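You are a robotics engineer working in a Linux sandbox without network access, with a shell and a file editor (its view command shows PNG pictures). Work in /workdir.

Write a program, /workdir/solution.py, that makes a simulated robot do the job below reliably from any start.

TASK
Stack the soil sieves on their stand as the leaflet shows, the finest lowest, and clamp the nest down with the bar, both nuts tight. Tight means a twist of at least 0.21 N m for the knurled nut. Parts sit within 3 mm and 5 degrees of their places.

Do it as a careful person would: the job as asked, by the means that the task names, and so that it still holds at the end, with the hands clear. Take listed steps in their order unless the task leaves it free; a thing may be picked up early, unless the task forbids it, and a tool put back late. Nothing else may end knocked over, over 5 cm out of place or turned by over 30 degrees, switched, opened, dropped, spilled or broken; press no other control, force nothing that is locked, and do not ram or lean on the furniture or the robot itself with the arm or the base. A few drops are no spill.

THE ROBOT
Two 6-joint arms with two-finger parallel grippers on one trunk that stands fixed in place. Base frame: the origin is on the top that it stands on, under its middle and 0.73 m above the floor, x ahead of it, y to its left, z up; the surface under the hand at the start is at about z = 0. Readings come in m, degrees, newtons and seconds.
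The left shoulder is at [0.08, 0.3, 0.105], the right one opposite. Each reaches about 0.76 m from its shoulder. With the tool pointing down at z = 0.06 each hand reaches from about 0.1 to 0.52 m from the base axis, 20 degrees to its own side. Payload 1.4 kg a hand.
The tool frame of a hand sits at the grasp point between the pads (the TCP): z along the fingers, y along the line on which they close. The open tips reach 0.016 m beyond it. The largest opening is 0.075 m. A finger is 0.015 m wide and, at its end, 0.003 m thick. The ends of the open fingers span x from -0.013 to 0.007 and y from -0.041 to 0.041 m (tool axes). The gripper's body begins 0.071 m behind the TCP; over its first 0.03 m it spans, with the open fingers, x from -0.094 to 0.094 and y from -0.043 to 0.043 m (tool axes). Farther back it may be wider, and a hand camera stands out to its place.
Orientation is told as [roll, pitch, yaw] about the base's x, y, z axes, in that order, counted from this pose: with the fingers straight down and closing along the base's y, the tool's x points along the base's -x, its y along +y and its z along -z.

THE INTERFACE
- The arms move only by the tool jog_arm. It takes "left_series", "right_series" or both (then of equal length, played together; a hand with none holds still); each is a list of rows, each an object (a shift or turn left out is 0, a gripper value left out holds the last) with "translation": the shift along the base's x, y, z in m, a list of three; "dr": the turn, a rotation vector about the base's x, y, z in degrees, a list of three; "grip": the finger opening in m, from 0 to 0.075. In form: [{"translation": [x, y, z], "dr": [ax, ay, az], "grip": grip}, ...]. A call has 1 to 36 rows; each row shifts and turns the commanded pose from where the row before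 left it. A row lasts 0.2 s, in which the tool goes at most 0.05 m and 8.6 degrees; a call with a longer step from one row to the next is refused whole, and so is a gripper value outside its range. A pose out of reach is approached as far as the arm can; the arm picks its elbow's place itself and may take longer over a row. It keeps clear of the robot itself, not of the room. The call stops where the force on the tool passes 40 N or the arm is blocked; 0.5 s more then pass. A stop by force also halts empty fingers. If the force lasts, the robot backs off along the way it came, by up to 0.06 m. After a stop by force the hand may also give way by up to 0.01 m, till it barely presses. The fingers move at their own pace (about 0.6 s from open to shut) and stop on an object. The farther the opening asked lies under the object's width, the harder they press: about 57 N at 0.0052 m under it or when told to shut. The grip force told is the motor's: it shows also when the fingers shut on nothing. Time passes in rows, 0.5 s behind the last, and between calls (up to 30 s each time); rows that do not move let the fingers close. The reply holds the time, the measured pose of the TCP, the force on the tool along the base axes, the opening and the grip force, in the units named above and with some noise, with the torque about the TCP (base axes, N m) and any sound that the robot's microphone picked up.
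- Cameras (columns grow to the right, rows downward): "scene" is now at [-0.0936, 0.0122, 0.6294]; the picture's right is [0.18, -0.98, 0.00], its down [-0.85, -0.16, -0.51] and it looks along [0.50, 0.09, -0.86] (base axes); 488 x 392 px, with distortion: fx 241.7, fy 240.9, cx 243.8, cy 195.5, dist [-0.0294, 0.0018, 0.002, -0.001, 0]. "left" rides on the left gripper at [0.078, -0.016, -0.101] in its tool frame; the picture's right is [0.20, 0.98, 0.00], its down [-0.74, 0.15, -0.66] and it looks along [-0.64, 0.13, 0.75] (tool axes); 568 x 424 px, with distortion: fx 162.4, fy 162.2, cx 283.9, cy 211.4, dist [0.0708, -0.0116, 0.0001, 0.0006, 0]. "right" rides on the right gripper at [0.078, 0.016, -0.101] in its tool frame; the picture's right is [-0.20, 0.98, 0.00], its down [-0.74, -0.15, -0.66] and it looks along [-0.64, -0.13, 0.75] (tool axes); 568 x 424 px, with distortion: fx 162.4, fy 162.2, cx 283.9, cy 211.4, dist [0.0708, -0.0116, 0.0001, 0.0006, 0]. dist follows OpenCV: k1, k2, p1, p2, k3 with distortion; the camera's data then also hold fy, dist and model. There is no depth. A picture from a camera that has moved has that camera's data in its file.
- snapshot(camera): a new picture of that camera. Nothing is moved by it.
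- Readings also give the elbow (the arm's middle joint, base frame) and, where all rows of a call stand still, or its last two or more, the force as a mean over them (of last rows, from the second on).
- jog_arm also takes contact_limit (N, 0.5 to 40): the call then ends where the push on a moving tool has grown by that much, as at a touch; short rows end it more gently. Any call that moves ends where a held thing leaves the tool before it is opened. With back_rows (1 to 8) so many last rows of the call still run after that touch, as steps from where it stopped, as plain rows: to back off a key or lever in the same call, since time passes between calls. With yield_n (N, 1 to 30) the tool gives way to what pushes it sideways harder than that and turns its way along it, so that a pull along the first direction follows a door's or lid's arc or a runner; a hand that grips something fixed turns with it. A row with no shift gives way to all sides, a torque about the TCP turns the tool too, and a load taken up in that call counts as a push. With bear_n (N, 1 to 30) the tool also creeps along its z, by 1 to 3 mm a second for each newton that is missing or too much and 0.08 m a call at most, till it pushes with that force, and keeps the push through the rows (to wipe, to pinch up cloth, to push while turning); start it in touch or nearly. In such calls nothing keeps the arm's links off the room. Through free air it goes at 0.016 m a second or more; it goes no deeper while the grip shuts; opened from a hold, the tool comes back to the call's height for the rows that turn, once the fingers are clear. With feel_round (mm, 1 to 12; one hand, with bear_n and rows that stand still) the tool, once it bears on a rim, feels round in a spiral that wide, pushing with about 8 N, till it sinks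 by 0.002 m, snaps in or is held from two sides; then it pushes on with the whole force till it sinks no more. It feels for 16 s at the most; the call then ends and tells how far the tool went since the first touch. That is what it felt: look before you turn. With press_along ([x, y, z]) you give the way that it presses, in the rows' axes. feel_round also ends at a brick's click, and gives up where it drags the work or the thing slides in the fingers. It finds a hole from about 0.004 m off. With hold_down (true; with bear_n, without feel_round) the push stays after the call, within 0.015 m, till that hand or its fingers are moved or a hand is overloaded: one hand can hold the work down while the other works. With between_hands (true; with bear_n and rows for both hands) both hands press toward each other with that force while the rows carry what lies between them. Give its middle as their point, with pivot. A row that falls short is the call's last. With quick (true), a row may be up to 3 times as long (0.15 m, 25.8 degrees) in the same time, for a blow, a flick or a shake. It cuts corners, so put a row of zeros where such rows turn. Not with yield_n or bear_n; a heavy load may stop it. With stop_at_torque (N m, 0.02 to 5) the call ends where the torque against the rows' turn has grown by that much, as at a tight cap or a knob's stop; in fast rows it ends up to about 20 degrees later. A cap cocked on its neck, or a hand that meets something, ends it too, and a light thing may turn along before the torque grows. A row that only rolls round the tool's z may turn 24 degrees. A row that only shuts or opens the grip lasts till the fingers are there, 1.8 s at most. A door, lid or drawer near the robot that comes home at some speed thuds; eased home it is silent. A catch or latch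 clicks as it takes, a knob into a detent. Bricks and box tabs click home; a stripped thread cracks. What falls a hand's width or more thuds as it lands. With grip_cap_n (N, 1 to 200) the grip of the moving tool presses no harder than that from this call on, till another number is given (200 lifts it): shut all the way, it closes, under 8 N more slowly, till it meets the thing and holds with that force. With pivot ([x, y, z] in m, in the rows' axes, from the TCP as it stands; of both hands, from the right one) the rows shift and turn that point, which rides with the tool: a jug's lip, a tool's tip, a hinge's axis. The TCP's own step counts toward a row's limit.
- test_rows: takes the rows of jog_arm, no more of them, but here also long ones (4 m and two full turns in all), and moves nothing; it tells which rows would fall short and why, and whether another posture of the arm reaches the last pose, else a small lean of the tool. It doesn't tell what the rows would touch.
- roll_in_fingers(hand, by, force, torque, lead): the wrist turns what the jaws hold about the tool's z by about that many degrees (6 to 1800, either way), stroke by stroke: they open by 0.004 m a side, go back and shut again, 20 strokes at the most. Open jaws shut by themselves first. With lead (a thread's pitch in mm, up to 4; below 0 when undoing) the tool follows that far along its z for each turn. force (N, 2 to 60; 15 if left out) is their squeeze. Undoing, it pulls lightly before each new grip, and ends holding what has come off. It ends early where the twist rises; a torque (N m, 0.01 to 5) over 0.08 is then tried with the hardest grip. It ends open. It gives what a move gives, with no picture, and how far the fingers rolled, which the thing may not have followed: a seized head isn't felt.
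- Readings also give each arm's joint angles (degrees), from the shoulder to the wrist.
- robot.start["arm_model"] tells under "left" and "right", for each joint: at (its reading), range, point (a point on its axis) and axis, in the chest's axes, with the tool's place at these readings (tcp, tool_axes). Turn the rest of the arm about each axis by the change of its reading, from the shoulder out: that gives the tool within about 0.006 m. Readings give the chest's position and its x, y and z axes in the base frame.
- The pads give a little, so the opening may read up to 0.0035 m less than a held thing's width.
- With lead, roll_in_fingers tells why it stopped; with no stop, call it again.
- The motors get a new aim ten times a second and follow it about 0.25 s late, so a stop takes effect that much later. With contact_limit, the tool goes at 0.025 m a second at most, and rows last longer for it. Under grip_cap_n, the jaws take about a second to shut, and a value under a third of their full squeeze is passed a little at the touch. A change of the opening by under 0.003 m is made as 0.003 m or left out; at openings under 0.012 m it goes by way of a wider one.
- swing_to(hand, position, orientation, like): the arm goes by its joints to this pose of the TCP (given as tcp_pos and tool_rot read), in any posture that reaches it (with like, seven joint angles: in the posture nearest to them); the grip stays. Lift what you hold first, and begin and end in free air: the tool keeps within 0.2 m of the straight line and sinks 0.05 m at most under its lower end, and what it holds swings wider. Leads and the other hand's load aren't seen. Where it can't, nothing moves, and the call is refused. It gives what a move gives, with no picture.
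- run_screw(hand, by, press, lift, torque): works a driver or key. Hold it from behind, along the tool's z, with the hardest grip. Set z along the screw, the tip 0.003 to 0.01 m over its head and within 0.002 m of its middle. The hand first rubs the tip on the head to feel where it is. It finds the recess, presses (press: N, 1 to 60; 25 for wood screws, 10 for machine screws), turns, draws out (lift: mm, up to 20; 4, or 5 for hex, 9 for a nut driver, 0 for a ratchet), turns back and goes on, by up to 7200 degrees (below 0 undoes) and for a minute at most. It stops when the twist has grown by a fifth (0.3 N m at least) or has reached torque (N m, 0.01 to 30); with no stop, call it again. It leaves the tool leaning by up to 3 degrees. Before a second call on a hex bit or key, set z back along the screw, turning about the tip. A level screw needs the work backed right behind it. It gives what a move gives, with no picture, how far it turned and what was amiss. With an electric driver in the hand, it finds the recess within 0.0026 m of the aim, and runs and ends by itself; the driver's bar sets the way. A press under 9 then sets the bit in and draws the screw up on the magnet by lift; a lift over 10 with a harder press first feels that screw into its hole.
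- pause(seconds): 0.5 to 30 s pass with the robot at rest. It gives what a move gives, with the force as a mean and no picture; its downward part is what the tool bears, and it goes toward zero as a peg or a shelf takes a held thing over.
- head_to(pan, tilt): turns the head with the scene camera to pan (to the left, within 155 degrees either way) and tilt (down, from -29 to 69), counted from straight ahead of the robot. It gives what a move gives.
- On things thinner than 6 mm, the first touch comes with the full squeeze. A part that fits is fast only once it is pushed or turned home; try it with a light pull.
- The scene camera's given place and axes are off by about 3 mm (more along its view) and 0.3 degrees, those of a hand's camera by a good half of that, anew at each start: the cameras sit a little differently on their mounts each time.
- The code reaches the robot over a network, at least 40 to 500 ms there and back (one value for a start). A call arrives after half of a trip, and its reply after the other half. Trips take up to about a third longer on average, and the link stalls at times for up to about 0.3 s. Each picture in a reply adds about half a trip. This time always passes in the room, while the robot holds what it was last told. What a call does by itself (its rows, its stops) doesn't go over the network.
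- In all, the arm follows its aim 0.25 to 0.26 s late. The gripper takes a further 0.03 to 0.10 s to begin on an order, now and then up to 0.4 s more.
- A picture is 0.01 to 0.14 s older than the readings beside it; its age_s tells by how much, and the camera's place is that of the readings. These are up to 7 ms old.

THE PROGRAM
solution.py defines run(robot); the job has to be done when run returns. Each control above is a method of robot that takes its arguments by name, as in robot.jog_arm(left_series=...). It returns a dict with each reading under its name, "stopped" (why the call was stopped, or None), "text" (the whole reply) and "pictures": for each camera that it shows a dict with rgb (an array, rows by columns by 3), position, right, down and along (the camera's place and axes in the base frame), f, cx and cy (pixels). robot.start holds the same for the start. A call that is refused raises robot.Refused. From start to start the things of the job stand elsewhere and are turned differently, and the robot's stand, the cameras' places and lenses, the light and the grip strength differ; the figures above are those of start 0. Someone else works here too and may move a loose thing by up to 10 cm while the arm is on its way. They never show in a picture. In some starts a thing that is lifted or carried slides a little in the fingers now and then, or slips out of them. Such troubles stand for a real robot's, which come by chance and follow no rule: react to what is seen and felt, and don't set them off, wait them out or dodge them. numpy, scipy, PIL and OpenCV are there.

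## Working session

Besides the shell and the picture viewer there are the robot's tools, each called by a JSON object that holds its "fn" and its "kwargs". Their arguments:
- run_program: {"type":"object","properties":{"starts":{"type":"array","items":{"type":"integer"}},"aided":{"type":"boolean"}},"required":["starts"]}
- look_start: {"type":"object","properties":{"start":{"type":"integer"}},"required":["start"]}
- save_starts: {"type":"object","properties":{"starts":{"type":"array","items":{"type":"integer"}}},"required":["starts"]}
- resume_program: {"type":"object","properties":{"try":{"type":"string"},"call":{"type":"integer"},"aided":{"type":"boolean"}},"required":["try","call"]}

Start 0 reads:
time_s: 0.0
left_tcp_pos: [0.3998, 0.2978, 0.1151]
left_tool_rot: [-0.2, -0.4, 0.3]
left_force: [0.7, 0.2, -0.3]
left_torque: [-0.05, -0.01, 0.0]
left_gripper_width: 0.075
left_finger_force: 0.1
left_joint angles: [0.2, 24.6, 0.0, 76.7, 78.2, 89.8, 0.5]
left_elbow: [0.19, 0.299, 0.3452]
right_tcp_pos: [0.3992, -0.2978, 0.1309]
right_tool_rot: [0.2, -0.3, -0.3]
right_force: [-1.1, 0.8, -0.2]
right_torque: [0.02, 0.01, 0.04]
right_gripper_width: 0.075
right_finger_force: 0.1
right_joint angles: [0.2, 24.9, 0.0, 72.7, 82.1, 89.8, 0.5]
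right_elbow: [0.1909, -0.3001, 0.3449]
chest position: [-0.0001, 0.0001, 0.1049]
chest axes: [[1.0, 0.0, 0.0], [0.0, 1.0, 0.0], [0.0, 0.0, 1.0]]
head pan, tilt: [10.4, 59.2]
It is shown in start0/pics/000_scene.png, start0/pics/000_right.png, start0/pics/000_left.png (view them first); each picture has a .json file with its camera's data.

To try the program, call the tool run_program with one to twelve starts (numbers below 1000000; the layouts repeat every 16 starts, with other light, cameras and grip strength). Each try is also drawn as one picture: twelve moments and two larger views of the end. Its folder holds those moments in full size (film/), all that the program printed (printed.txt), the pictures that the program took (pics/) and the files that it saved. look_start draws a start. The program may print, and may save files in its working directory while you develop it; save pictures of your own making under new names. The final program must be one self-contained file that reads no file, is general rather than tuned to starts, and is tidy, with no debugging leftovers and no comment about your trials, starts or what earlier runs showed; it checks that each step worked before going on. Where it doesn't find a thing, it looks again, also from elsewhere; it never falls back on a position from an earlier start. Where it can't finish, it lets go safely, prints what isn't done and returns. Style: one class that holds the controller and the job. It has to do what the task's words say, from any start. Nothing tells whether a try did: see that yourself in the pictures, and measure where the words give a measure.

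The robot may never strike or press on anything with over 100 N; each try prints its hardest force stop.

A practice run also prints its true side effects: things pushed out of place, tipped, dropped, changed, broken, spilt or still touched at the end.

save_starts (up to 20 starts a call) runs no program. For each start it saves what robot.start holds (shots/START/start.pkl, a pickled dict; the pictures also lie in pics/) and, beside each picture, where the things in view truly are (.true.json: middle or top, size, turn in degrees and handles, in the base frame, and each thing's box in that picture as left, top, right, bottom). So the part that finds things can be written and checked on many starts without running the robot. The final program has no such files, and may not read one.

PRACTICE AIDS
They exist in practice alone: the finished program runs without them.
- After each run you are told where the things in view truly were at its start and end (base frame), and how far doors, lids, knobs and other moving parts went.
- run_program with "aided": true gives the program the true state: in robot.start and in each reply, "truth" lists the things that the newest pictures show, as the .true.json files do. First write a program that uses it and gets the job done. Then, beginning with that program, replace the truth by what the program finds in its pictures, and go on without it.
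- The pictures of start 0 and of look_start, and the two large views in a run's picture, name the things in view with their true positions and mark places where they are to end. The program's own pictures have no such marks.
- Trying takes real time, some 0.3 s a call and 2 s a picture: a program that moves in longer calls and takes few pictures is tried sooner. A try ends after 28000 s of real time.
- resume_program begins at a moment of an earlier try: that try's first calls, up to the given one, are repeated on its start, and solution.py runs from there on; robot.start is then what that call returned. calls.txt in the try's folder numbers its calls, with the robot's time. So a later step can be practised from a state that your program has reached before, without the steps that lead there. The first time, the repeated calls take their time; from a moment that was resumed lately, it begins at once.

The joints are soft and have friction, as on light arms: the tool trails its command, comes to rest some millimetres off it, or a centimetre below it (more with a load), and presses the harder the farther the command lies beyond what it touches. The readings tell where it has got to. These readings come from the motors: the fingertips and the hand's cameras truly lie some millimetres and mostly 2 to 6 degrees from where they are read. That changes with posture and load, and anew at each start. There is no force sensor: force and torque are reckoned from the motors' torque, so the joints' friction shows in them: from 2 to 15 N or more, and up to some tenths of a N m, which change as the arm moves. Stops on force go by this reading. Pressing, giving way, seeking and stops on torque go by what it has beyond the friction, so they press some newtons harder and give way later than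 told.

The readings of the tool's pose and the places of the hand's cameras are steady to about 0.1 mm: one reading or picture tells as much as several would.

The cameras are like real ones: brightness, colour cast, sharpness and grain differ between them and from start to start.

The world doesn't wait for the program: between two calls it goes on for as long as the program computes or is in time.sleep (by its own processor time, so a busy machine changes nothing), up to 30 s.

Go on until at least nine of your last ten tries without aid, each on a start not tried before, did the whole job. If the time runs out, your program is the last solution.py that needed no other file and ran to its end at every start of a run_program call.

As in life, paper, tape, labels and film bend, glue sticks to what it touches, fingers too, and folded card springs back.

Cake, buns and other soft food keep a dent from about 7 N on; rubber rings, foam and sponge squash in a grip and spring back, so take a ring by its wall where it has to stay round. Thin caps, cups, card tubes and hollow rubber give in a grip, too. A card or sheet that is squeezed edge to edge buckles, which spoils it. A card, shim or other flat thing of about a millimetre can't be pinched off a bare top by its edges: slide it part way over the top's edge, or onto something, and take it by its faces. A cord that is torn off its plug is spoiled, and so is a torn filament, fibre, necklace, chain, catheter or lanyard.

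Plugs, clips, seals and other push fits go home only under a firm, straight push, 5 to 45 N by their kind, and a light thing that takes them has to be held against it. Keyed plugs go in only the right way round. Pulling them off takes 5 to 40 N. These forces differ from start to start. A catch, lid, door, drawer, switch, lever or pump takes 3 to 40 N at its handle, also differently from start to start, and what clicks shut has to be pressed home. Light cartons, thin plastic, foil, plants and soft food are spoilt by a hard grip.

```bash
cd /workdir; ls -laR . | head -50; nproc; free -g; python3 -c "import cv2, scipy, numpy; print(cv2.__version__, scipy.__version__, numpy.__version__)"; cat start0/pics/*.json
```

```text
.:
total 16
drwxr-xr-x  4 agent agent 4096 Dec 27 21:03 .
drwxr-xr-x 22 root  root  4096 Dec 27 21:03 ..
drwxr-xr-x  2 agent agent 4096 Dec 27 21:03 pics
drwxr-xr-x  3 agent agent 4096 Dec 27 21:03 start0

./pics:
total 8
drwxr-xr-x 2 agent agent 4096 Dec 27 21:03 .
drwxr-xr-x 4 agent agent 4096 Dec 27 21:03 ..

./start0:
total 12
drwxr-xr-x 3 agent agent 4096 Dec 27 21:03 .
drwxr-xr-x 4 agent agent 4096 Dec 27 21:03 ..
drwxr-xr-x 2 agent agent 4096 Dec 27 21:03 pics

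./start0/pics:
total 904
drwxr-xr-x 2 agent agent   4096 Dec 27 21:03 .
drwxr-xr-x 3 agent agent   4096 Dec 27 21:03 ..
-rw-r--r-- 1 agent agent    275 Jan  1  1970 000_left.json
-rw-r--r-- 1 agent agent 291332 Jan  1  1970 000_left.png
-rw-r--r-- 1 agent agent    276 Jan  1  1970 000_right.json
-rw-r--r-- 1 agent agent 340486 Jan  1  1970 000_right.png
-rw-r--r-- 1 agent agent    275 Jan  1  1970 000_scene.json
-rw-r--r-- 1 agent agent 263657 Jan  1  1970 000_scene.png
2
               total        used        free      shared  buff/cache   available
Mem:               3           0           3           0           0           3
Swap:              0           0           0
4.12.0 1.16.1 2.3.5
{"position": [0.3213, 0.2809, 0.216], "right": [-0.2051, 0.9787, -0.005], "down": [0.7342, 0.1573, 0.6605], "along": [0.6472, 0.1318, -0.7508], "f": 162.4, "cx": 283.9, "cy": 211.4, "fy": 162.2, "dist": [0.0708, -0.0116, 0.0001, 0.0006, 0], "model": "radial", "age_s": 0.111}{"position": [0.3208, -0.2812, 0.232], "right": [0.2104, 0.9776, 0.0031], "down": [0.7347, -0.1602, 0.6592], "along": [0.645, -0.1364, -0.7519], "f": 162.4, "cx": 283.9, "cy": 211.4, "fy": 162.2, "dist": [0.0708, -0.0116, 0.0001, 0.0006, 0], "model": "radial", "age_s": 0.125}{"position": [-0.0936, 0.0122, 0.6294], "right": [0.1806, -0.9836, 0.0], "down": [-0.8452, -0.1552, -0.5114], "along": [0.503, 0.0923, -0.8593], "f": 241.7, "cx": 243.8, "cy": 195.5, "fy": 240.9, "dist": [-0.0294, 0.0018, 0.002, -0.001, 0], "model": "radial", "age_s": 0.131}
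```

View /workdir/start0/pics/000_scene.png

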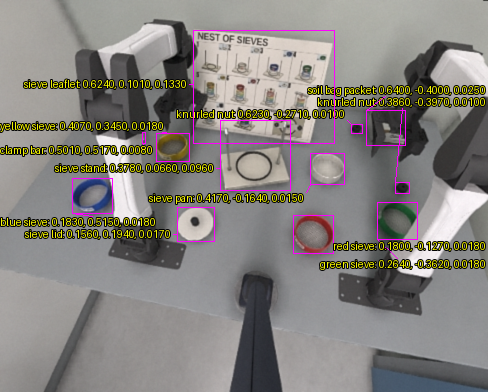

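View /workdir/start0/pics/000_right.png

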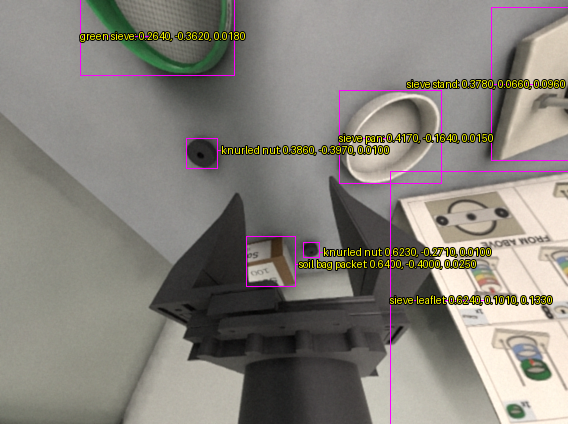

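View /workdir/start0/pics/000_left.png

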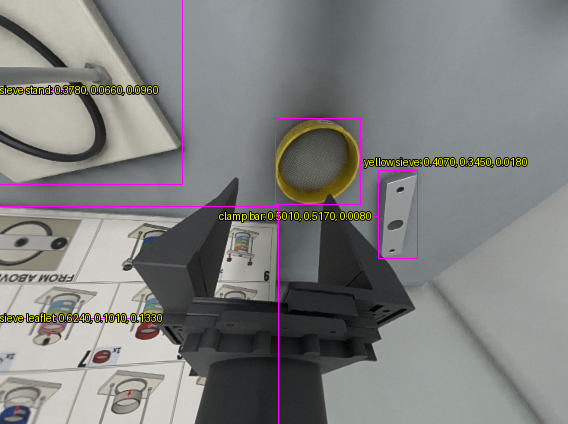

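{"fn": "save_starts", "kwargs": {"starts": [0,1,2,3,4,5,6,7,8,9,10,11,12,13,14,15]}}

```text
shots/0: start.pkl, pics/000_scene.true.json, pics/000_right.true.json, pics/000_left.true.json
shots/1: start.pkl, pics/000_scene.true.json, pics/000_right.true.json, pics/000_left.true.json
shots/2: start.pkl, pics/000_scene.true.json, pics/000_right.true.json, pics/000_left.true.json
shots/3: start.pkl, pics/000_scene.true.json, pics/000_right.true.json, pics/000_left.true.json
shots/4: start.pkl, pics/000_scene.true.json, pics/000_right.true.json, pics/000_left.true.json
shots/5: start.pkl, pics/000_scene.true.json, pics/000_right.true.json, pics/000_left.true.json
shots/6: start.pkl, pics/000_scene.true.json, pics/000_right.true.json, pics/000_left.true.json
shots/7: start.pkl, pics/000_scene.true.json, pics/000_right.true.json, pics/000_left.true.json
shots/8: start.pkl, pics/000_scene.true.json, pics/000_right.true.json, pics/000_left.true.json
shots/9: start.pkl, pics/000_scene.true.json, pics/000_right.true.json, pics/000_left.true.json
shots/10: start.pkl, pics/000_scene.true.json, pics/000_right.true.json, pics/000_left.true.json
shots/11: start.pkl, pics/000_scene.true.json, pics/000_right.true.json, pics/000_left.true.json
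shots/12: start.pkl, pics/000_scene.true.json, pics/000_right.true.json, pics/000_left.true.json
shots/13: start.pkl, pics/000_scene.true.json, pics/000_right.true.json, pics/000_left.true.json
shots/14: start.pkl, pics/000_scene.true.json, pics/000_right.true.json, pics/000_left.true.json
shots/15: start.pkl, pics/000_scene.true.json, pics/000_right.true.json, pics/000_left.true.json
```

```bash
cd /workdir; ls shots/0 shots/0/pics; cat shots/0/pics/000_scene.true.json; echo; python3 -c "
import pickle
s=pickle.load(open('shots/0/start.pkl','rb'))
for k,v in s.items():
    if k=='pictures':
        for c,p in v.items(): print(c,{a:(b if a!='rgb' else b.shape) for a,b in p.items()})
    else: print(k,v)
"
```

```text
shots/0:
pics
start.pkl

shots/0/pics:
000_left.json
000_left.png
000_left.true.json
000_right.json
000_right.png
000_right.true.json
000_scene.json
000_scene.png
000_scene.true.json
{"time_s": 0.0, "things": [{"name": "sieve stand", "centre": [0.378, 0.066, 0.096], "size": [0.2, 0.135, 0.191], "yaw": 110.0, "tilt": 0, "foot_top_z": [0.0, 0.191], "box": [220, 120, 290, 190]}, {"name": "sieve pan", "centre": [0.417, -0.164, 0.015], "size": [0.1, 0.1, 0.03], "yaw": -86.0, "tilt": 0, "foot_top_z": [0.0, 0.03], "box": [310, 153, 344, 184]}, {"name": "blue sieve", "centre": [0.183, 0.515, 0.018], "size": [0.1, 0.1, 0.035], "yaw": -82.0, "tilt": 0, "foot_top_z": [0.0, 0.035], "box": [72, 178, 112, 213]}, {"name": "green sieve", "centre": [0.264, -0.362, 0.018], "size": [0.1, 0.1, 0.035], "yaw": 160.0, "tilt": 0, "foot_top_z": [0.0, 0.035], "box": [377, 202, 417, 239]}, {"name": "yellow sieve", "centre": [0.407, 0.345, 0.018], "size": [0.1, 0.1, 0.035], "yaw": -102.0, "tilt": 0, "foot_top_z": [0.0, 0.035], "box": [156, 133, 189, 161]}, {"name": "red sieve", "centre":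 [0.18, -0.127, 0.018], "size": [0.1, 0.1, 0.035], "yaw": -139.0, "tilt": 0, "foot_top_z": [0.0, 0.035], "box": [293, 215, 333, 253]}, {"name": "sieve lid", "centre": [0.156, 0.194, 0.017], "size": [0.1, 0.1, 0.033], "yaw": 94.0, "tilt": 0, "foot_top_z": [0.0, 0.033], "handles": [[0.156, 0.194, 0.023]], "box": [177, 207, 214, 241]}, {"name": "clamp bar", "centre": [0.501, 0.517, 0.008], "size": [0.192, 0.038, 0.016], "yaw": -153.0, "tilt": 0, "foot_top_z": [0.0, 0.016], "box": [142, 132, 145, 143]}, {"name": "knurled nut", "centre": [0.623, -0.271, 0.01], "size": [0.032, 0.032, 0.02], "yaw": -139.0, "tilt": 0, "foot_top_z": [0.0, 0.02], "box": [351, 124, 362, 133]}, {"name": "knurled nut", "centre": [0.386, -0.397, 0.01], "size": [0.032, 0.032, 0.02], "yaw": -16.0, "tilt": 0, "foot_top_z": [0.0, 0.02], "box": [395, 182, 409, 193]}, {"name": "soil bag packet", "centre": [0.64, -0.4, 0.025], "size": [0.16, 0.11, 0.05], "yaw": -86.0, "tilt": 0, "foot_top_z": [0.0, 0.05], "box": [366, 110, 405, 145]}, {"name": "sieve leaflet", "centre": [0.624, 0.101, 0.133], "size": [0.42, 0.193, 0.265], "yaw": -90.0, "tilt": 0, "foot_top_z": [0.0, 0.265], "box": [193, 30, 334, 143]}]}
stopped None
text time_s: 0.0
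left_tcp_pos: [0.3998, 0.2978, 0.1151]
left_tool_rot: [-0.2, -0.4, 0.3]
left_force: [0.7, 0.2, -0.3]
left_torque: [-0.05, -0.01, 0.0]
left_gripper_width: 0.075
left_finger_force: 0.1
left_joint angles: [0.2, 24.6, 0.0, 76.7, 78.2, 89.8, 0.5]
left_elbow: [0.19, 0.299, 0.3452]
right_tcp_pos: [0.3992, -0.2978, 0.1309]
right_tool_rot: [0.2, -0.3, -0.3]
right_force: [-1.1, 0.8, -0.2]
right_torque: [0.02, 0.01, 0.04]
right_gripper_width: 0.075
right_finger_force: 0.1
right_joint angles: [0.2, 24.9, 0.0, 72.7, 82.1, 89.8, 0.5]
right_elbow: [0.1909, -0.3001, 0.3449]
chest position: [-0.0001, 0.0001, 0.1049]
chest axes: [[1.0, 0.0, 0.0], [0.0, 1.0, 0.0], [0.0, 0.0, 1.0]]
head pan, tilt: [10.4, 59.2]
time_s 0.0
left_tcp_pos [0.3998, 0.2978, 0.1151]
left_tool_rot [-0.2, -0.4, 0.3]
left_force [0.7, 0.2, -0.3]
left_torque [-0.05, -0.01, 0.0]
left_gripper_width 0.075
left_finger_force 0.1
left_joint angles [0.2, 24.6, 0.0, 76.7, 78.2, 89.8, 0.5]
left_elbow [0.19, 0.299, 0.3452]
right_tcp_pos [0.3992, -0.2978, 0.1309]
right_tool_rot [0.2, -0.3, -0.3]
right_force [-1.1, 0.8, -0.2]
right_torque [0.02, 0.01, 0.04]
right_gripper_width 0.075
right_finger_force 0.1
right_joint angles [0.2, 24.9, 0.0, 72.7, 82.1, 89.8, 0.5]
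right_elbow [0.1909, -0.3001, 0.3449]
chest position [-0.0001, 0.0001, 0.1049]
chest axes [[1.0, 0.0, 0.0], [0.0, 1.0, 0.0], [0.0, 0.0, 1.0]]
head pan, tilt [10.4, 59.2]
scene {'position': array([-0.0936,  0.0122,  0.6294]), 'right': array([ 0.1806, -0.9836,  0.    ]), 'down': array([-0.8452, -0.1552, -0.5114]), 'along': array([ 0.503 ,  0.0923, -0.8593]), 'f': 241.7, 'cx': 243.8, 'cy': 195.5, 'fy': 240.9, 'dist': array([-0.0294,  0.0018,  0.002 , -0.001 ,  0.    ]), 'model': 'radial', 'age_s': 0.131, 'rgb': (392, 488, 3)}
right {'position': array([ 0.3208, -0.2812,  0.232 ]), 'right': array([0.2104, 0.9776, 0.0031]), 'down': array([ 0.7347, -0.1602,  0.6592]), 'along': array([ 0.645 , -0.1364, -0.7519]), 'f': 162.4, 'cx': 283.9, 'cy': 211.4, 'fy': 162.2, 'dist': array([ 0.0708, -0.0116,  0.0001,  0.0006,  0.    ]), 'model': 'radial', 'age_s': 0.125, 'rgb': (424, 568, 3)}
left {'position': array([0.3213, 0.2809, 0.216 ]), 'right': array([-0.2051,  0.9787, -0.005 ]), 'down': array([0.7342, 0.1573, 0.6605]), 'along': array([ 0.6472,  0.1318, -0.7508]), 'f': 162.4, 'cx': 283.9, 'cy': 211.4, 'fy': 162.2, 'dist': array([ 0.0708, -0.0116,  0.0001,  0.0006,  0.    ]), 'model': 'radial', 'age_s': 0.111, 'rgb': (424, 568, 3)}
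arm_model {'left': {'at': [0.23, 24.61, 0.0, 76.75, 78.22, 89.83, 0.48], 'range': [[-148.0, 173.0], [-88.0, 118.0], [0.0, 0.0], [2.0, 175.0], [-88.0, 88.0], [2.0, 178.0], [-118.0, 118.0]], 'point': [[0.06, 0.3, -0.0409], [0.08, 0.2999, 0.0], [0.08, 0.2999, 0.0], [0.1899, 0.2994, 0.2401], [0.442, 0.2984, 0.2506], [0.482, 0.2983, 0.1769], [0.4428, 0.2983, 0.1413]], 'axis': [[0.0, 0.0, -1.0], [0.0041, 1.0, 0.0], [0.0, 0.0, 0.0], [0.0041, 1.0, 0.0], [0.0041, 1.0, 0.0], [1.0, -0.0041, 0.0074], [-0.0074, 0.0029, 1.0]], 'slides': [False, False, False, False, False, False, False], 'tcp': [0.3997, 0.2978, 0.01], 'tool_axes': [[-1.0, -0.0044, -0.0074], [-0.0043, 1.0, -0.0029], [0.0074, -0.0029, -1.0]]}, 'right': {'at': [0.2, 24.87, 0.0, 72.73, 82.09, 89.83, 0.53], 'range': [[-148.0, 173.0], [-88.0, 118.0], [0.0, 0.0], [2.0, 175.0], [-88.0, 88.0], [2.0, 178.0], [-118.0, 118.0]], 'point': [[0.06, -0.3, -0.0409], [0.08, -0.2999, 0.0], [0.08, -0.2999, 0.0], [0.191, -0.2995, 0.2396], [0.4418, -0.2986, 0.2666], [0.4817, -0.2985, 0.1929], [0.4424, -0.2985, 0.1573]], 'axis': [[0.0, 0.0, 1.0], [-0.0035, 1.0, 0.0], [0.0, 0.0, 0.0], [-0.0035, 1.0, 0.0], [-0.0035, 1.0, 0.0], [-1.0, -0.0035, -0.0054], [0.0054, 0.003, -1.0]], 'slides': [False, False, False, False, False, False, False], 'tcp': [0.3991, -0.2979, 0.0261], 'tool_axes': [[-1.0, 0.0057, -0.0054], [0.0057, 1.0, 0.0031], [0.0054, 0.003, -1.0]]}}
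```

```bash
cd /workdir; mkdir -p dev; cat > dev/lay.py <<'E'
import json,glob,pickle,cv2,numpy as np,sys
ims=[]
for s in range(16):
    T={}
    for c in ['scene','left','right']:
        for t in json.load(open(f'shots/{s}/pics/000_{c}.true.json'))['things']:
            T[(t['name'],tuple(t['centre']))]=t
    st=pickle.load(open(f'shots/{s}/start.pkl','rb'))
    print('---',s,st['head pan, tilt'],st['left_tcp_pos'],st['right_tcp_pos'],st['pictures']['scene']['position'],st['pictures']['scene']['f'],st['chest position'])
    for k,t in sorted(T.items()): print('   ',t['name'],t['centre'],t['size'],t['yaw'],t['foot_top_z'])
    ims.append(st['pictures']['scene']['rgb'])
for k in range(4):
    g=np.vstack([np.hstack([cv2.resize(ims[k*4+i*2+j],None,fx=2,fy=2,interpolation=cv2.INTER_CUBIC) for j in range(2)]) for i in range(2)])
    cv2.imwrite(f'dev/scene{k}.png',g[:,:,::-1])
E
python3 dev/lay.py
```

```text
--- 0 [10.4, 59.2] [0.3998, 0.2978, 0.1151] [0.3992, -0.2978, 0.1309] [-0.0936  0.0122  0.6294] 241.7 [-0.0001, 0.0001, 0.1049]
    blue sieve [0.183, 0.515, 0.018] [0.1, 0.1, 0.035] -82.0 [0.0, 0.035]
    clamp bar [0.501, 0.517, 0.008] [0.192, 0.038, 0.016] -153.0 [0.0, 0.016]
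    green sieve [0.264, -0.362, 0.018] [0.1, 0.1, 0.035] 160.0 [0.0, 0.035]
    knurled nut [0.386, -0.397, 0.01] [0.032, 0.032, 0.02] -16.0 [0.0, 0.02]
    knurled nut [0.623, -0.271, 0.01] [0.032, 0.032, 0.02] -139.0 [0.0, 0.02]
    red sieve [0.18, -0.127, 0.018] [0.1, 0.1, 0.035] -139.0 [0.0, 0.035]
    sieve leaflet [0.624, 0.101, 0.133] [0.42, 0.193, 0.265] -90.0 [0.0, 0.265]
    sieve lid [0.156, 0.194, 0.017] [0.1, 0.1, 0.033] 94.0 [0.0, 0.033]
    sieve pan [0.417, -0.164, 0.015] [0.1, 0.1, 0.03] -86.0 [0.0, 0.03]
    sieve stand [0.378, 0.066, 0.096] [0.2, 0.135, 0.191] 110.0 [0.0, 0.191]
    soil bag packet [0.64, -0.4, 0.025] [0.16, 0.11, 0.05] -86.0 [0.0, 0.05]
    yellow sieve [0.407, 0.345, 0.018] [0.1, 0.1, 0.035] -102.0 [0.0, 0.035]
--- 1 [-8.5, 56.7] [0.3974, 0.2973, 0.1325] [0.3986, -0.2979, 0.131] [-0.0906 -0.0104  0.6325] 249.6 [0.0, -0.0002, 0.105]
    blue sieve [0.465, 0.389, 0.018] [0.1, 0.1, 0.035] 46.0 [0.0, 0.035]
    clamp bar [0.21, 0.127, 0.008] [0.192, 0.038, 0.016] -177.0 [0.0, 0.016]
    green sieve [0.245, -0.514, 0.018] [0.1, 0.1, 0.035] 92.0 [0.0, 0.035]
    knurled nut [0.414, -0.539, 0.01] [0.032, 0.032, 0.02] 101.0 [0.0, 0.02]
    knurled nut [0.45, -0.453, 0.01] [0.032, 0.032, 0.02] 92.0 [0.0, 0.02]
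    red sieve [0.246, -0.3, 0.018] [0.1, 0.1, 0.035] 92.0 [0.0, 0.035]
    sieve leaflet [0.619, -0.144, 0.133] [0.42, 0.193, 0.265] -91.0 [0.0, 0.265]
    sieve lid [0.124, -0.074, 0.017] [0.1, 0.1, 0.033] -95.0 [0.0, 0.033]
    sieve pan [0.43, -0.332, 0.015] [0.1, 0.1, 0.03] -105.0 [0.0, 0.03]
    sieve stand [0.384, -0.078, 0.096] [0.2, 0.135, 0.191] 99.0 [0.0, 0.191]
    soil bag packet [0.64, -0.6, 0.025] [0.16, 0.11, 0.05] -86.0 [0.0, 0.05]
    yellow sieve [0.473, 0.174, 0.018] [0.1, 0.1, 0.035] -111.0 [0.0, 0.035]
--- 2 [-3.5, 57.4] [0.3988, 0.2975, 0.1317] [0.3982, -0.2969, 0.1309] [-0.0906 -0.0042  0.6316] 215.4 [0.0001, 0.0, 0.1049]
    blue sieve [0.287, 0.361, 0.018] [0.1, 0.1, 0.035] -77.0 [0.0, 0.035]
    clamp bar [0.525, 0.39, 0.008] [0.192, 0.038, 0.016] -161.0 [0.0, 0.016]
    green sieve [0.403, -0.509, 0.018] [0.1, 0.1, 0.035] -119.0 [0.0, 0.035]
    knurled nut [0.328, -0.373, 0.01] [0.032, 0.032, 0.02] 149.0 [0.0, 0.02]
    knurled nut [0.532, -0.209, 0.01] [0.032, 0.032, 0.02] 11.0 [0.0, 0.02]
    red sieve [0.19, -0.219, 0.018] [0.1, 0.1, 0.035] -102.0 [0.0, 0.035]
    sieve leaflet [0.611, 0.068, 0.133] [0.42, 0.193, 0.265] -90.0 [0.0, 0.265]
    sieve lid [0.225, 0.152, 0.017] [0.1, 0.1, 0.033] -81.0 [0.0, 0.033]
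    sieve pan [0.416, -0.244, 0.015] [0.1, 0.1, 0.03] -87.0 [0.0, 0.03]
    sieve stand [0.28, -0.013, 0.096] [0.2, 0.135, 0.191] -176.0 [0.0, 0.191]
    soil bag packet [0.64, -0.5, 0.025] [0.16, 0.11, 0.05] -86.0 [0.0, 0.05]
    yellow sieve [0.396, 0.222, 0.018] [0.1, 0.1, 0.035] -90.0 [0.0, 0.035]
--- 3 [-5.1, 58.3] [0.3985, 0.2978, 0.1322] [0.3987, -0.2976, 0.1311] [-0.0917 -0.0062  0.6305] 266.2 [-0.0001, 0.0001, 0.105]
    blue sieve [0.252, 0.295, 0.018] [0.1, 0.1, 0.035] -147.0 [0.0, 0.035]
    clamp bar [0.579, 0.342, 0.008] [0.192, 0.038, 0.016] -148.0 [0.0, 0.016]
    green sieve [0.24, -0.359, 0.018] [0.1, 0.1, 0.035] -7.0 [0.0, 0.035]
    knurled nut [0.301, -0.487, 0.01] [0.032, 0.032, 0.02] 52.0 [0.0, 0.02]
    knurled nut [0.392, -0.301, 0.01] [0.032, 0.032, 0.02] -9.0 [0.0, 0.02]
    red sieve [0.156, -0.201, 0.018] [0.1, 0.1, 0.035] 7.0 [0.0, 0.035]
    sieve leaflet [0.613, -0.03, 0.133] [0.42, 0.193, 0.265] -89.0 [0.0, 0.265]
    sieve lid [0.18, 0.133, 0.017] [0.1, 0.1, 0.033] 23.0 [0.0, 0.033]
    sieve pan [0.407, -0.205, 0.015] [0.1, 0.1, 0.03] -7.0 [0.0, 0.03]
    sieve stand [0.248, -0.031, 0.096] [0.2, 0.135, 0.191] 9.0 [0.0, 0.191]
    soil bag packet [0.64, -0.5, 0.025] [0.16, 0.11, 0.05] -86.0 [0.0, 0.05]
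    yellow sieve [0.42, 0.145, 0.018] [0.1, 0.1, 0.035] 67.0 [0.0, 0.035]
--- 4 [-14.3, 59.1] [0.399, 0.2974, 0.1329] [0.2367, -0.4977, 0.1315] [-0.0944 -0.0168  0.6296] 266.3 [0.0001, -0.0002, 0.1049]
    blue sieve [0.215, 0.238, 0.018] [0.1, 0.1, 0.035] -92.0 [0.0, 0.035]
    clamp bar [0.531, 0.288, 0.008] [0.192, 0.038, 0.016] -29.0 [0.0, 0.016]
    green sieve [0.16, -0.44, 0.018] [0.1, 0.1, 0.035] 81.0 [0.0, 0.035]
    knurled nut [0.289, -0.466, 0.01] [0.032, 0.032, 0.02] -65.0 [0.0, 0.02]
    knurled nut [0.354, -0.527, 0.01] [0.032, 0.032, 0.02] 152.0 [0.0, 0.02]
    red sieve [0.334, -0.305, 0.018] [0.1, 0.1, 0.035] -141.0 [0.0, 0.035]
    sieve leaflet [0.611, -0.03, 0.133] [0.42, 0.193, 0.265] -90.0 [0.0, 0.265]
    sieve lid [0.257, 0.084, 0.017] [0.1, 0.1, 0.033] 145.0 [0.0, 0.033]
    sieve pan [0.614, -0.427, 0.015] [0.1, 0.1, 0.03] 154.0 [0.0, 0.03]
    sieve stand [0.357, -0.117, 0.096] [0.2, 0.135, 0.191] 11.0 [0.0, 0.191]
    soil bag packet [0.64, -0.6, 0.025] [0.16, 0.11, 0.05] -86.0 [0.0, 0.05]
    yellow sieve [0.432, 0.094, 0.018] [0.1, 0.1, 0.035] 100.0 [0.0, 0.035]
--- 5 [2.5, 60.1] [0.3973, 0.2973, 0.133] [0.399, -0.2975, 0.1312] [-0.0936  0.0029  0.6284] 241.5 [-0.0, -0.0001, 0.105]
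    blue sieve [0.255, 0.407, 0.018] [0.1, 0.1, 0.035] -90.0 [0.0, 0.035]
    clamp bar [0.406, 0.534, 0.008] [0.192, 0.038, 0.016] 9.0 [0.0, 0.016]
    green sieve [0.254, -0.317, 0.018] [0.1, 0.1, 0.035] -178.0 [0.0, 0.035]
    knurled nut [0.534, -0.45, 0.01] [0.032, 0.032, 0.02] -95.0 [0.0, 0.02]
    red sieve [0.183, -0.133, 0.018] [0.1, 0.1, 0.035] 18.0 [0.0, 0.035]
    sieve leaflet [0.611, -0.029, 0.133] [0.42, 0.193, 0.265] -91.0 [0.0, 0.265]
    sieve lid [0.249, 0.219, 0.017] [0.1, 0.1, 0.033] -90.0 [0.0, 0.033]
    sieve pan [0.423, -0.318, 0.015] [0.1, 0.1, 0.03] -96.0 [0.0, 0.03]
    sieve stand [0.296, 0.039, 0.096] [0.2, 0.135, 0.191] -17.0 [0.0, 0.191]
    soil bag packet [0.64, -0.45, 0.025] [0.16, 0.11, 0.05] -86.0 [0.0, 0.05]
    yellow sieve [0.419, 0.225, 0.018] [0.1, 0.1, 0.035] -81.0 [0.0, 0.035]
--- 6 [-1.4, 53.1] [0.3982, 0.2975, 0.1355] [0.3999, -0.298, 0.1309] [-0.086  -0.0018  0.6371] 224.9 [0.0, 0.0001, 0.1051]
    blue sieve [0.219, 0.348, 0.018] [0.1, 0.1, 0.035] -92.0 [0.0, 0.035]
    clamp bar [0.47, 0.364, 0.008] [0.192, 0.038, 0.016] 87.0 [0.0, 0.016]
    green sieve [0.228, -0.372, 0.018] [0.1, 0.1, 0.035] 120.0 [0.0, 0.035]
    knurled nut [0.434, -0.36, 0.01] [0.032, 0.032, 0.02] 94.0 [0.0, 0.02]
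    knurled nut [0.499, -0.35, 0.01] [0.032, 0.032, 0.02] -76.0 [0.0, 0.02]
    red sieve [0.273, -0.199, 0.018] [0.1, 0.1, 0.035] -73.0 [0.0, 0.035]
    sieve leaflet [0.624, -0.056, 0.133] [0.42, 0.193, 0.265] -90.0 [0.0, 0.265]
    sieve lid [0.251, 0.214, 0.017] [0.1, 0.1, 0.033] -168.0 [0.0, 0.033]
    sieve pan [0.437, -0.53, 0.015] [0.1, 0.1, 0.03] -44.0 [0.0, 0.03]
    sieve stand [0.39, -0.018, 0.096] [0.2, 0.135, 0.191] 90.0 [0.0, 0.191]
    soil bag packet [0.64, -0.5, 0.025] [0.16, 0.11, 0.05] -86.0 [0.0, 0.05]
    yellow sieve [0.391, 0.159, 0.018] [0.1, 0.1, 0.035] -87.0 [0.0, 0.035]
--- 7 [20.9, 64.8] [0.399, 0.2972, 0.1227] [0.3965, -0.2978, 0.1312] [-0.103   0.0218  0.6232] 223.0 [0.0001, -0.0, 0.1051]
    blue sieve [0.381, 0.58, 0.018] [0.1, 0.1, 0.035] -28.0 [0.0, 0.035]
    clamp bar [0.586, 0.594, 0.008] [0.192, 0.038, 0.016] 130.0 [0.0, 0.016]
    green sieve [0.171, -0.161, 0.018] [0.1, 0.1, 0.035] -98.0 [0.0, 0.035]
    knurled nut [0.368, -0.137, 0.01] [0.032, 0.032, 0.02] -99.0 [0.0, 0.02]
    knurled nut [0.607, -0.157, 0.01] [0.032, 0.032, 0.02] -112.0 [0.0, 0.02]
    red sieve [0.157, -0.01, 0.018] [0.1, 0.1, 0.035] 40.0 [0.0, 0.035]
    sieve leaflet [0.604, 0.096, 0.133] [0.42, 0.193, 0.265] -93.0 [0.0, 0.265]
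    sieve lid [0.281, 0.38, 0.017] [0.1, 0.1, 0.033] -108.0 [0.0, 0.033]
    sieve pan [0.406, -0.02, 0.015] [0.1, 0.1, 0.03] -12.0 [0.0, 0.03]
    sieve stand [0.247, 0.179, 0.096] [0.2, 0.135, 0.191] 17.0 [0.0, 0.191]
    soil bag packet [0.64, -0.3, 0.025] [0.16, 0.11, 0.05] -86.0 [0.0, 0.05]
    yellow sieve [0.422, 0.411, 0.018] [0.1, 0.1, 0.035] -82.0 [0.0, 0.035]
--- 8 [-2.8, 48.2] [0.3988, 0.2973, 0.1214] [0.398, -0.2976, 0.1313] [-0.0815 -0.0038  0.6435] 222.9 [-0.0001, 0.0001, 0.105]
    blue sieve [0.34, 0.426, 0.018] [0.1, 0.1, 0.035] -95.0 [0.0, 0.035]
    clamp bar [0.59, 0.326, 0.008] [0.192, 0.038, 0.016] 59.0 [0.0, 0.016]
    green sieve [0.218, -0.363, 0.018] [0.1, 0.1, 0.035] 23.0 [0.0, 0.035]
    knurled nut [0.383, -0.522, 0.01] [0.032, 0.032, 0.02] -45.0 [0.0, 0.02]
    knurled nut [0.412, -0.418, 0.01] [0.032, 0.032, 0.02] -125.0 [0.0, 0.02]
    red sieve [0.216, -0.171, 0.018] [0.1, 0.1, 0.035] -146.0 [0.0, 0.035]
    sieve leaflet [0.62, -0.039, 0.133] [0.42, 0.193, 0.265] -90.0 [0.0, 0.265]
    sieve lid [0.215, 0.197, 0.017] [0.1, 0.1, 0.033] -85.0 [0.0, 0.033]
    sieve pan [0.437, -0.199, 0.015] [0.1, 0.1, 0.03] -71.0 [0.0, 0.03]
    sieve stand [0.264, 0.003, 0.096] [0.2, 0.135, 0.191] 168.0 [0.0, 0.191]
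    soil bag packet [0.64, -0.5, 0.025] [0.16, 0.11, 0.05] -86.0 [0.0, 0.05]
    yellow sieve [0.375, 0.227, 0.018] [0.1, 0.1, 0.035] -71.0 [0.0, 0.035]
--- 9 [-2.9, 56.6] [0.3994, 0.2969, 0.1211] [0.3984, -0.2976, 0.131] [-0.0896 -0.0036  0.6327] 253.1 [0.0001, 0.0001, 0.1048]
    blue sieve [0.299, 0.362, 0.018] [0.1, 0.1, 0.035] -133.0 [0.0, 0.035]
    clamp bar [0.508, 0.307, 0.008] [0.192, 0.038, 0.016] 177.0 [0.0, 0.016]
    green sieve [0.279, -0.448, 0.018] [0.1, 0.1, 0.035] -28.0 [0.0, 0.035]
    knurled nut [0.511, -0.329, 0.01] [0.032, 0.032, 0.02] 77.0 [0.0, 0.02]
    knurled nut [0.546, -0.258, 0.01] [0.032, 0.032, 0.02] 133.0 [0.0, 0.02]
    red sieve [0.22, -0.229, 0.018] [0.1, 0.1, 0.035] 70.0 [0.0, 0.035]
    sieve leaflet [0.617, -0.004, 0.133] [0.42, 0.193, 0.265] -91.0 [0.0, 0.265]
    sieve lid [0.153, 0.022, 0.017] [0.1, 0.1, 0.033] 15.0 [0.0, 0.033]
    sieve pan [0.427, -0.19, 0.015] [0.1, 0.1, 0.03] -80.0 [0.0, 0.03]
    sieve stand [0.376, -0.019, 0.096] [0.2, 0.135, 0.191] 9.0 [0.0, 0.191]
    soil bag packet [0.64, -0.5, 0.025] [0.16, 0.11, 0.05] -86.0 [0.0, 0.05]
    yellow sieve [0.437, 0.134, 0.018] [0.1, 0.1, 0.035] 89.0 [0.0, 0.035]
--- 10 [-5.5, 55.2] [0.3977, 0.2974, 0.1366] [0.3988, -0.2976, 0.1308] [-0.0885 -0.0068  0.6344] 241.8 [0.0, -0.0, 0.105]
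    blue sieve [0.319, 0.347, 0.018] [0.1, 0.1, 0.035] -88.0 [0.0, 0.035]
    clamp bar [0.526, 0.444, 0.008] [0.192, 0.038, 0.016] -25.0 [0.0, 0.016]
    green sieve [0.225, -0.43, 0.018] [0.1, 0.1, 0.035] -20.0 [0.0, 0.035]
    knurled nut [0.138, -0.077, 0.01] [0.032, 0.032, 0.02] 147.0 [0.0, 0.02]
    knurled nut [0.445, -0.384, 0.01] [0.032, 0.032, 0.02] -12.0 [0.0, 0.02]
    red sieve [0.29, -0.229, 0.018] [0.1, 0.1, 0.035] 175.0 [0.0, 0.035]
    sieve leaflet [0.612, 0.011, 0.133] [0.42, 0.193, 0.265] -89.0 [0.0, 0.265]
    sieve lid [0.292, 0.18, 0.017] [0.1, 0.1, 0.033] -94.0 [0.0, 0.033]
    sieve pan [0.43, -0.172, 0.015] [0.1, 0.1, 0.03] -88.0 [0.0, 0.03]
    sieve stand [0.358, 0.014, 0.096] [0.2, 0.135, 0.191] -18.0 [0.0, 0.191]
    soil bag packet [0.64, -0.5, 0.025] [0.16, 0.11, 0.05] -86.0 [0.0, 0.05]
    yellow sieve [0.443, 0.207, 0.018] [0.1, 0.1, 0.035] -84.0 [0.0, 0.035]
--- 11 [3.9, 55.0] [0.3994, 0.2974, 0.1203] [0.3973, -0.2972, 0.132] [-0.0881  0.005   0.6346] 235.1 [-0.0001, 0.0, 0.105]
    blue sieve [0.338, 0.396, 0.018] [0.1, 0.1, 0.035] 1.0 [0.0, 0.035]
    clamp bar [0.536, 0.388, 0.008] [0.192, 0.038, 0.016] -69.0 [0.0, 0.016]
    green sieve [0.339, -0.359, 0.018] [0.1, 0.1, 0.035] -99.0 [0.0, 0.035]
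    knurled nut [0.489, -0.315, 0.01] [0.032, 0.032, 0.02] -127.0 [0.0, 0.02]
    knurled nut [0.607, -0.306, 0.01] [0.032, 0.032, 0.02] 14.0 [0.0, 0.02]
    red sieve [0.182, -0.189, 0.018] [0.1, 0.1, 0.035] 143.0 [0.0, 0.035]
    sieve leaflet [0.62, 0.026, 0.133] [0.42, 0.193, 0.265] -89.0 [0.0, 0.265]
    sieve lid [0.164, 0.039, 0.017] [0.1, 0.1, 0.033] -68.0 [0.0, 0.033]
    sieve pan [0.431, -0.224, 0.015] [0.1, 0.1, 0.03] -91.0 [0.0, 0.03]
    sieve stand [0.35, -0.032, 0.096] [0.2, 0.135, 0.191] 81.0 [0.0, 0.191]
    soil bag packet [0.64, -0.5, 0.025] [0.16, 0.11, 0.05] -86.0 [0.0, 0.05]
    yellow sieve [0.304, 0.152, 0.018] [0.1, 0.1, 0.035] -95.0 [0.0, 0.035]
--- 12 [5.1, 54.7] [0.3985, 0.2974, 0.1319] [0.3999, -0.2979, 0.1309] [-0.0879  0.0064  0.6349] 217.1 [0.0, 0.0002, 0.1049]
    blue sieve [0.304, 0.46, 0.018] [0.1, 0.1, 0.035] 5.0 [0.0, 0.035]
    clamp bar [0.558, 0.502, 0.008] [0.192, 0.038, 0.016] 50.0 [0.0, 0.016]
    green sieve [0.304, -0.364, 0.018] [0.1, 0.1, 0.035] -96.0 [0.0, 0.035]
    knurled nut [0.384, -0.095, 0.01] [0.032, 0.032, 0.02] 6.0 [0.0, 0.02]
    knurled nut [0.505, -0.373, 0.01] [0.032, 0.032, 0.02] 10.0 [0.0, 0.02]
    red sieve [0.182, -0.113, 0.018] [0.1, 0.1, 0.035] -135.0 [0.0, 0.035]
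    sieve leaflet [0.609, 0.08, 0.133] [0.42, 0.193, 0.265] -90.0 [0.0, 0.265]
    sieve lid [0.266, 0.27, 0.017] [0.1, 0.1, 0.033] -176.0 [0.0, 0.033]
    sieve pan [0.523, -0.243, 0.015] [0.1, 0.1, 0.03] 81.0 [0.0, 0.03]
    sieve stand [0.342, 0.072, 0.096] [0.2, 0.135, 0.191] -167.0 [0.0, 0.191]
    soil bag packet [0.64, -0.4, 0.025] [0.16, 0.11, 0.05] -86.0 [0.0, 0.05]
    yellow sieve [0.415, 0.285, 0.018] [0.1, 0.1, 0.035] -87.0 [0.0, 0.035]
--- 13 [3.5, 54.6] [0.399, 0.298, 0.1214] [0.3984, -0.2977, 0.1309] [-0.0877  0.0045  0.6351] 250.1 [-0.0001, -0.0001, 0.1049]
    blue sieve [0.341, 0.431, 0.018] [0.1, 0.1, 0.035] 95.0 [0.0, 0.035]
    clamp bar [0.533, 0.461, 0.008] [0.192, 0.038, 0.016] -176.0 [0.0, 0.016]
    green sieve [0.273, -0.333, 0.018] [0.1, 0.1, 0.035] 13.0 [0.0, 0.035]
    knurled nut [0.386, -0.274, 0.01] [0.032, 0.032, 0.02] -84.0 [0.0, 0.02]
    knurled nut [0.405, -0.396, 0.01] [0.032, 0.032, 0.02] -21.0 [0.0, 0.02]
    red sieve [0.272, -0.161, 0.018] [0.1, 0.1, 0.035] 112.0 [0.0, 0.035]
    sieve leaflet [0.621, 0.076, 0.133] [0.42, 0.193, 0.265] -91.0 [0.0, 0.265]
    sieve lid [0.249, 0.258, 0.017] [0.1, 0.1, 0.033] -125.0 [0.0, 0.033]
    sieve pan [0.426, -0.147, 0.015] [0.1, 0.1, 0.03] 90.0 [0.0, 0.03]
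    sieve stand [0.315, 0.048, 0.096] [0.2, 0.135, 0.191] 87.0 [0.0, 0.191]
    soil bag packet [0.64, -0.4, 0.025] [0.16, 0.11, 0.05] -86.0 [0.0, 0.05]
    yellow sieve [0.422, 0.228, 0.018] [0.1, 0.1, 0.035] -87.0 [0.0, 0.035]
--- 14 [-3.3, 53.4] [0.3977, 0.2983, 0.1202] [0.2323, -0.4981, 0.1313] [-0.0864 -0.0043  0.6366] 251.3 [-0.0, 0.0001, 0.105]
    blue sieve [0.186, 0.256, 0.018] [0.1, 0.1, 0.035] -66.0 [0.0, 0.035]
    clamp bar [0.534, 0.271, 0.008] [0.192, 0.038, 0.016] 164.0 [0.0, 0.016]
    green sieve [0.358, -0.55, 0.018] [0.1, 0.1, 0.035] 132.0 [0.0, 0.035]
    knurled nut [0.161, -0.402, 0.01] [0.032, 0.032, 0.02] -146.0 [0.0, 0.02]
    knurled nut [0.61, -0.356, 0.01] [0.032, 0.032, 0.02] 174.0 [0.0, 0.02]
    red sieve [0.201, -0.282, 0.018] [0.1, 0.1, 0.035] -30.0 [0.0, 0.035]
    sieve leaflet [0.614, -0.049, 0.133] [0.42, 0.193, 0.265] -89.0 [0.0, 0.265]
    sieve lid [0.146, -0.016, 0.017] [0.1, 0.1, 0.033] -173.0 [0.0, 0.033]
    sieve pan [0.422, -0.344, 0.015] [0.1, 0.1, 0.03] -147.0 [0.0, 0.03]
    sieve stand [0.331, -0.12, 0.096] [0.2, 0.135, 0.191] -7.0 [0.0, 0.191]
    soil bag packet [0.64, -0.6, 0.025] [0.16, 0.11, 0.05] -86.0 [0.0, 0.05]
    yellow sieve [0.292, 0.054, 0.018] [0.1, 0.1, 0.035] 84.0 [0.0, 0.035]
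--- 15 [-13.1, 55.6] [0.3997, 0.2973, 0.1189] [0.3991, -0.2974, 0.1307] [-0.0904 -0.0162  0.6339] 243.5 [0.0002, 0.0001, 0.105]
    blue sieve [0.128, 0.152, 0.018] [0.1, 0.1, 0.035] -71.0 [0.0, 0.035]
    clamp bar [0.367, 0.282, 0.008] [0.192, 0.038, 0.016] 76.0 [0.0, 0.016]
    green sieve [0.289, -0.585, 0.018] [0.1, 0.1, 0.035] -177.0 [0.0, 0.035]
    knurled nut [0.356, -0.307, 0.01] [0.032, 0.032, 0.02] 66.0 [0.0, 0.02]
    red sieve [0.218, -0.274, 0.018] [0.1, 0.1, 0.035] -83.0 [0.0, 0.035]
    sieve leaflet [0.615, -0.097, 0.133] [0.42, 0.193, 0.265] -89.0 [0.0, 0.265]
    sieve lid [0.134, -0.052, 0.017] [0.1, 0.1, 0.033] -152.0 [0.0, 0.033]
    sieve pan [0.474, -0.397, 0.015] [0.1, 0.1, 0.03] -163.0 [0.0, 0.03]
    sieve stand [0.388, -0.111, 0.096] [0.2, 0.135, 0.191] -106.0 [0.0, 0.191]
    soil bag packet [0.64, -0.6, 0.025] [0.16, 0.11, 0.05] -86.0 [0.0, 0.05]
    yellow sieve [0.345, 0.088, 0.018] [0.1, 0.1, 0.035] -60.0 [0.0, 0.035]
```

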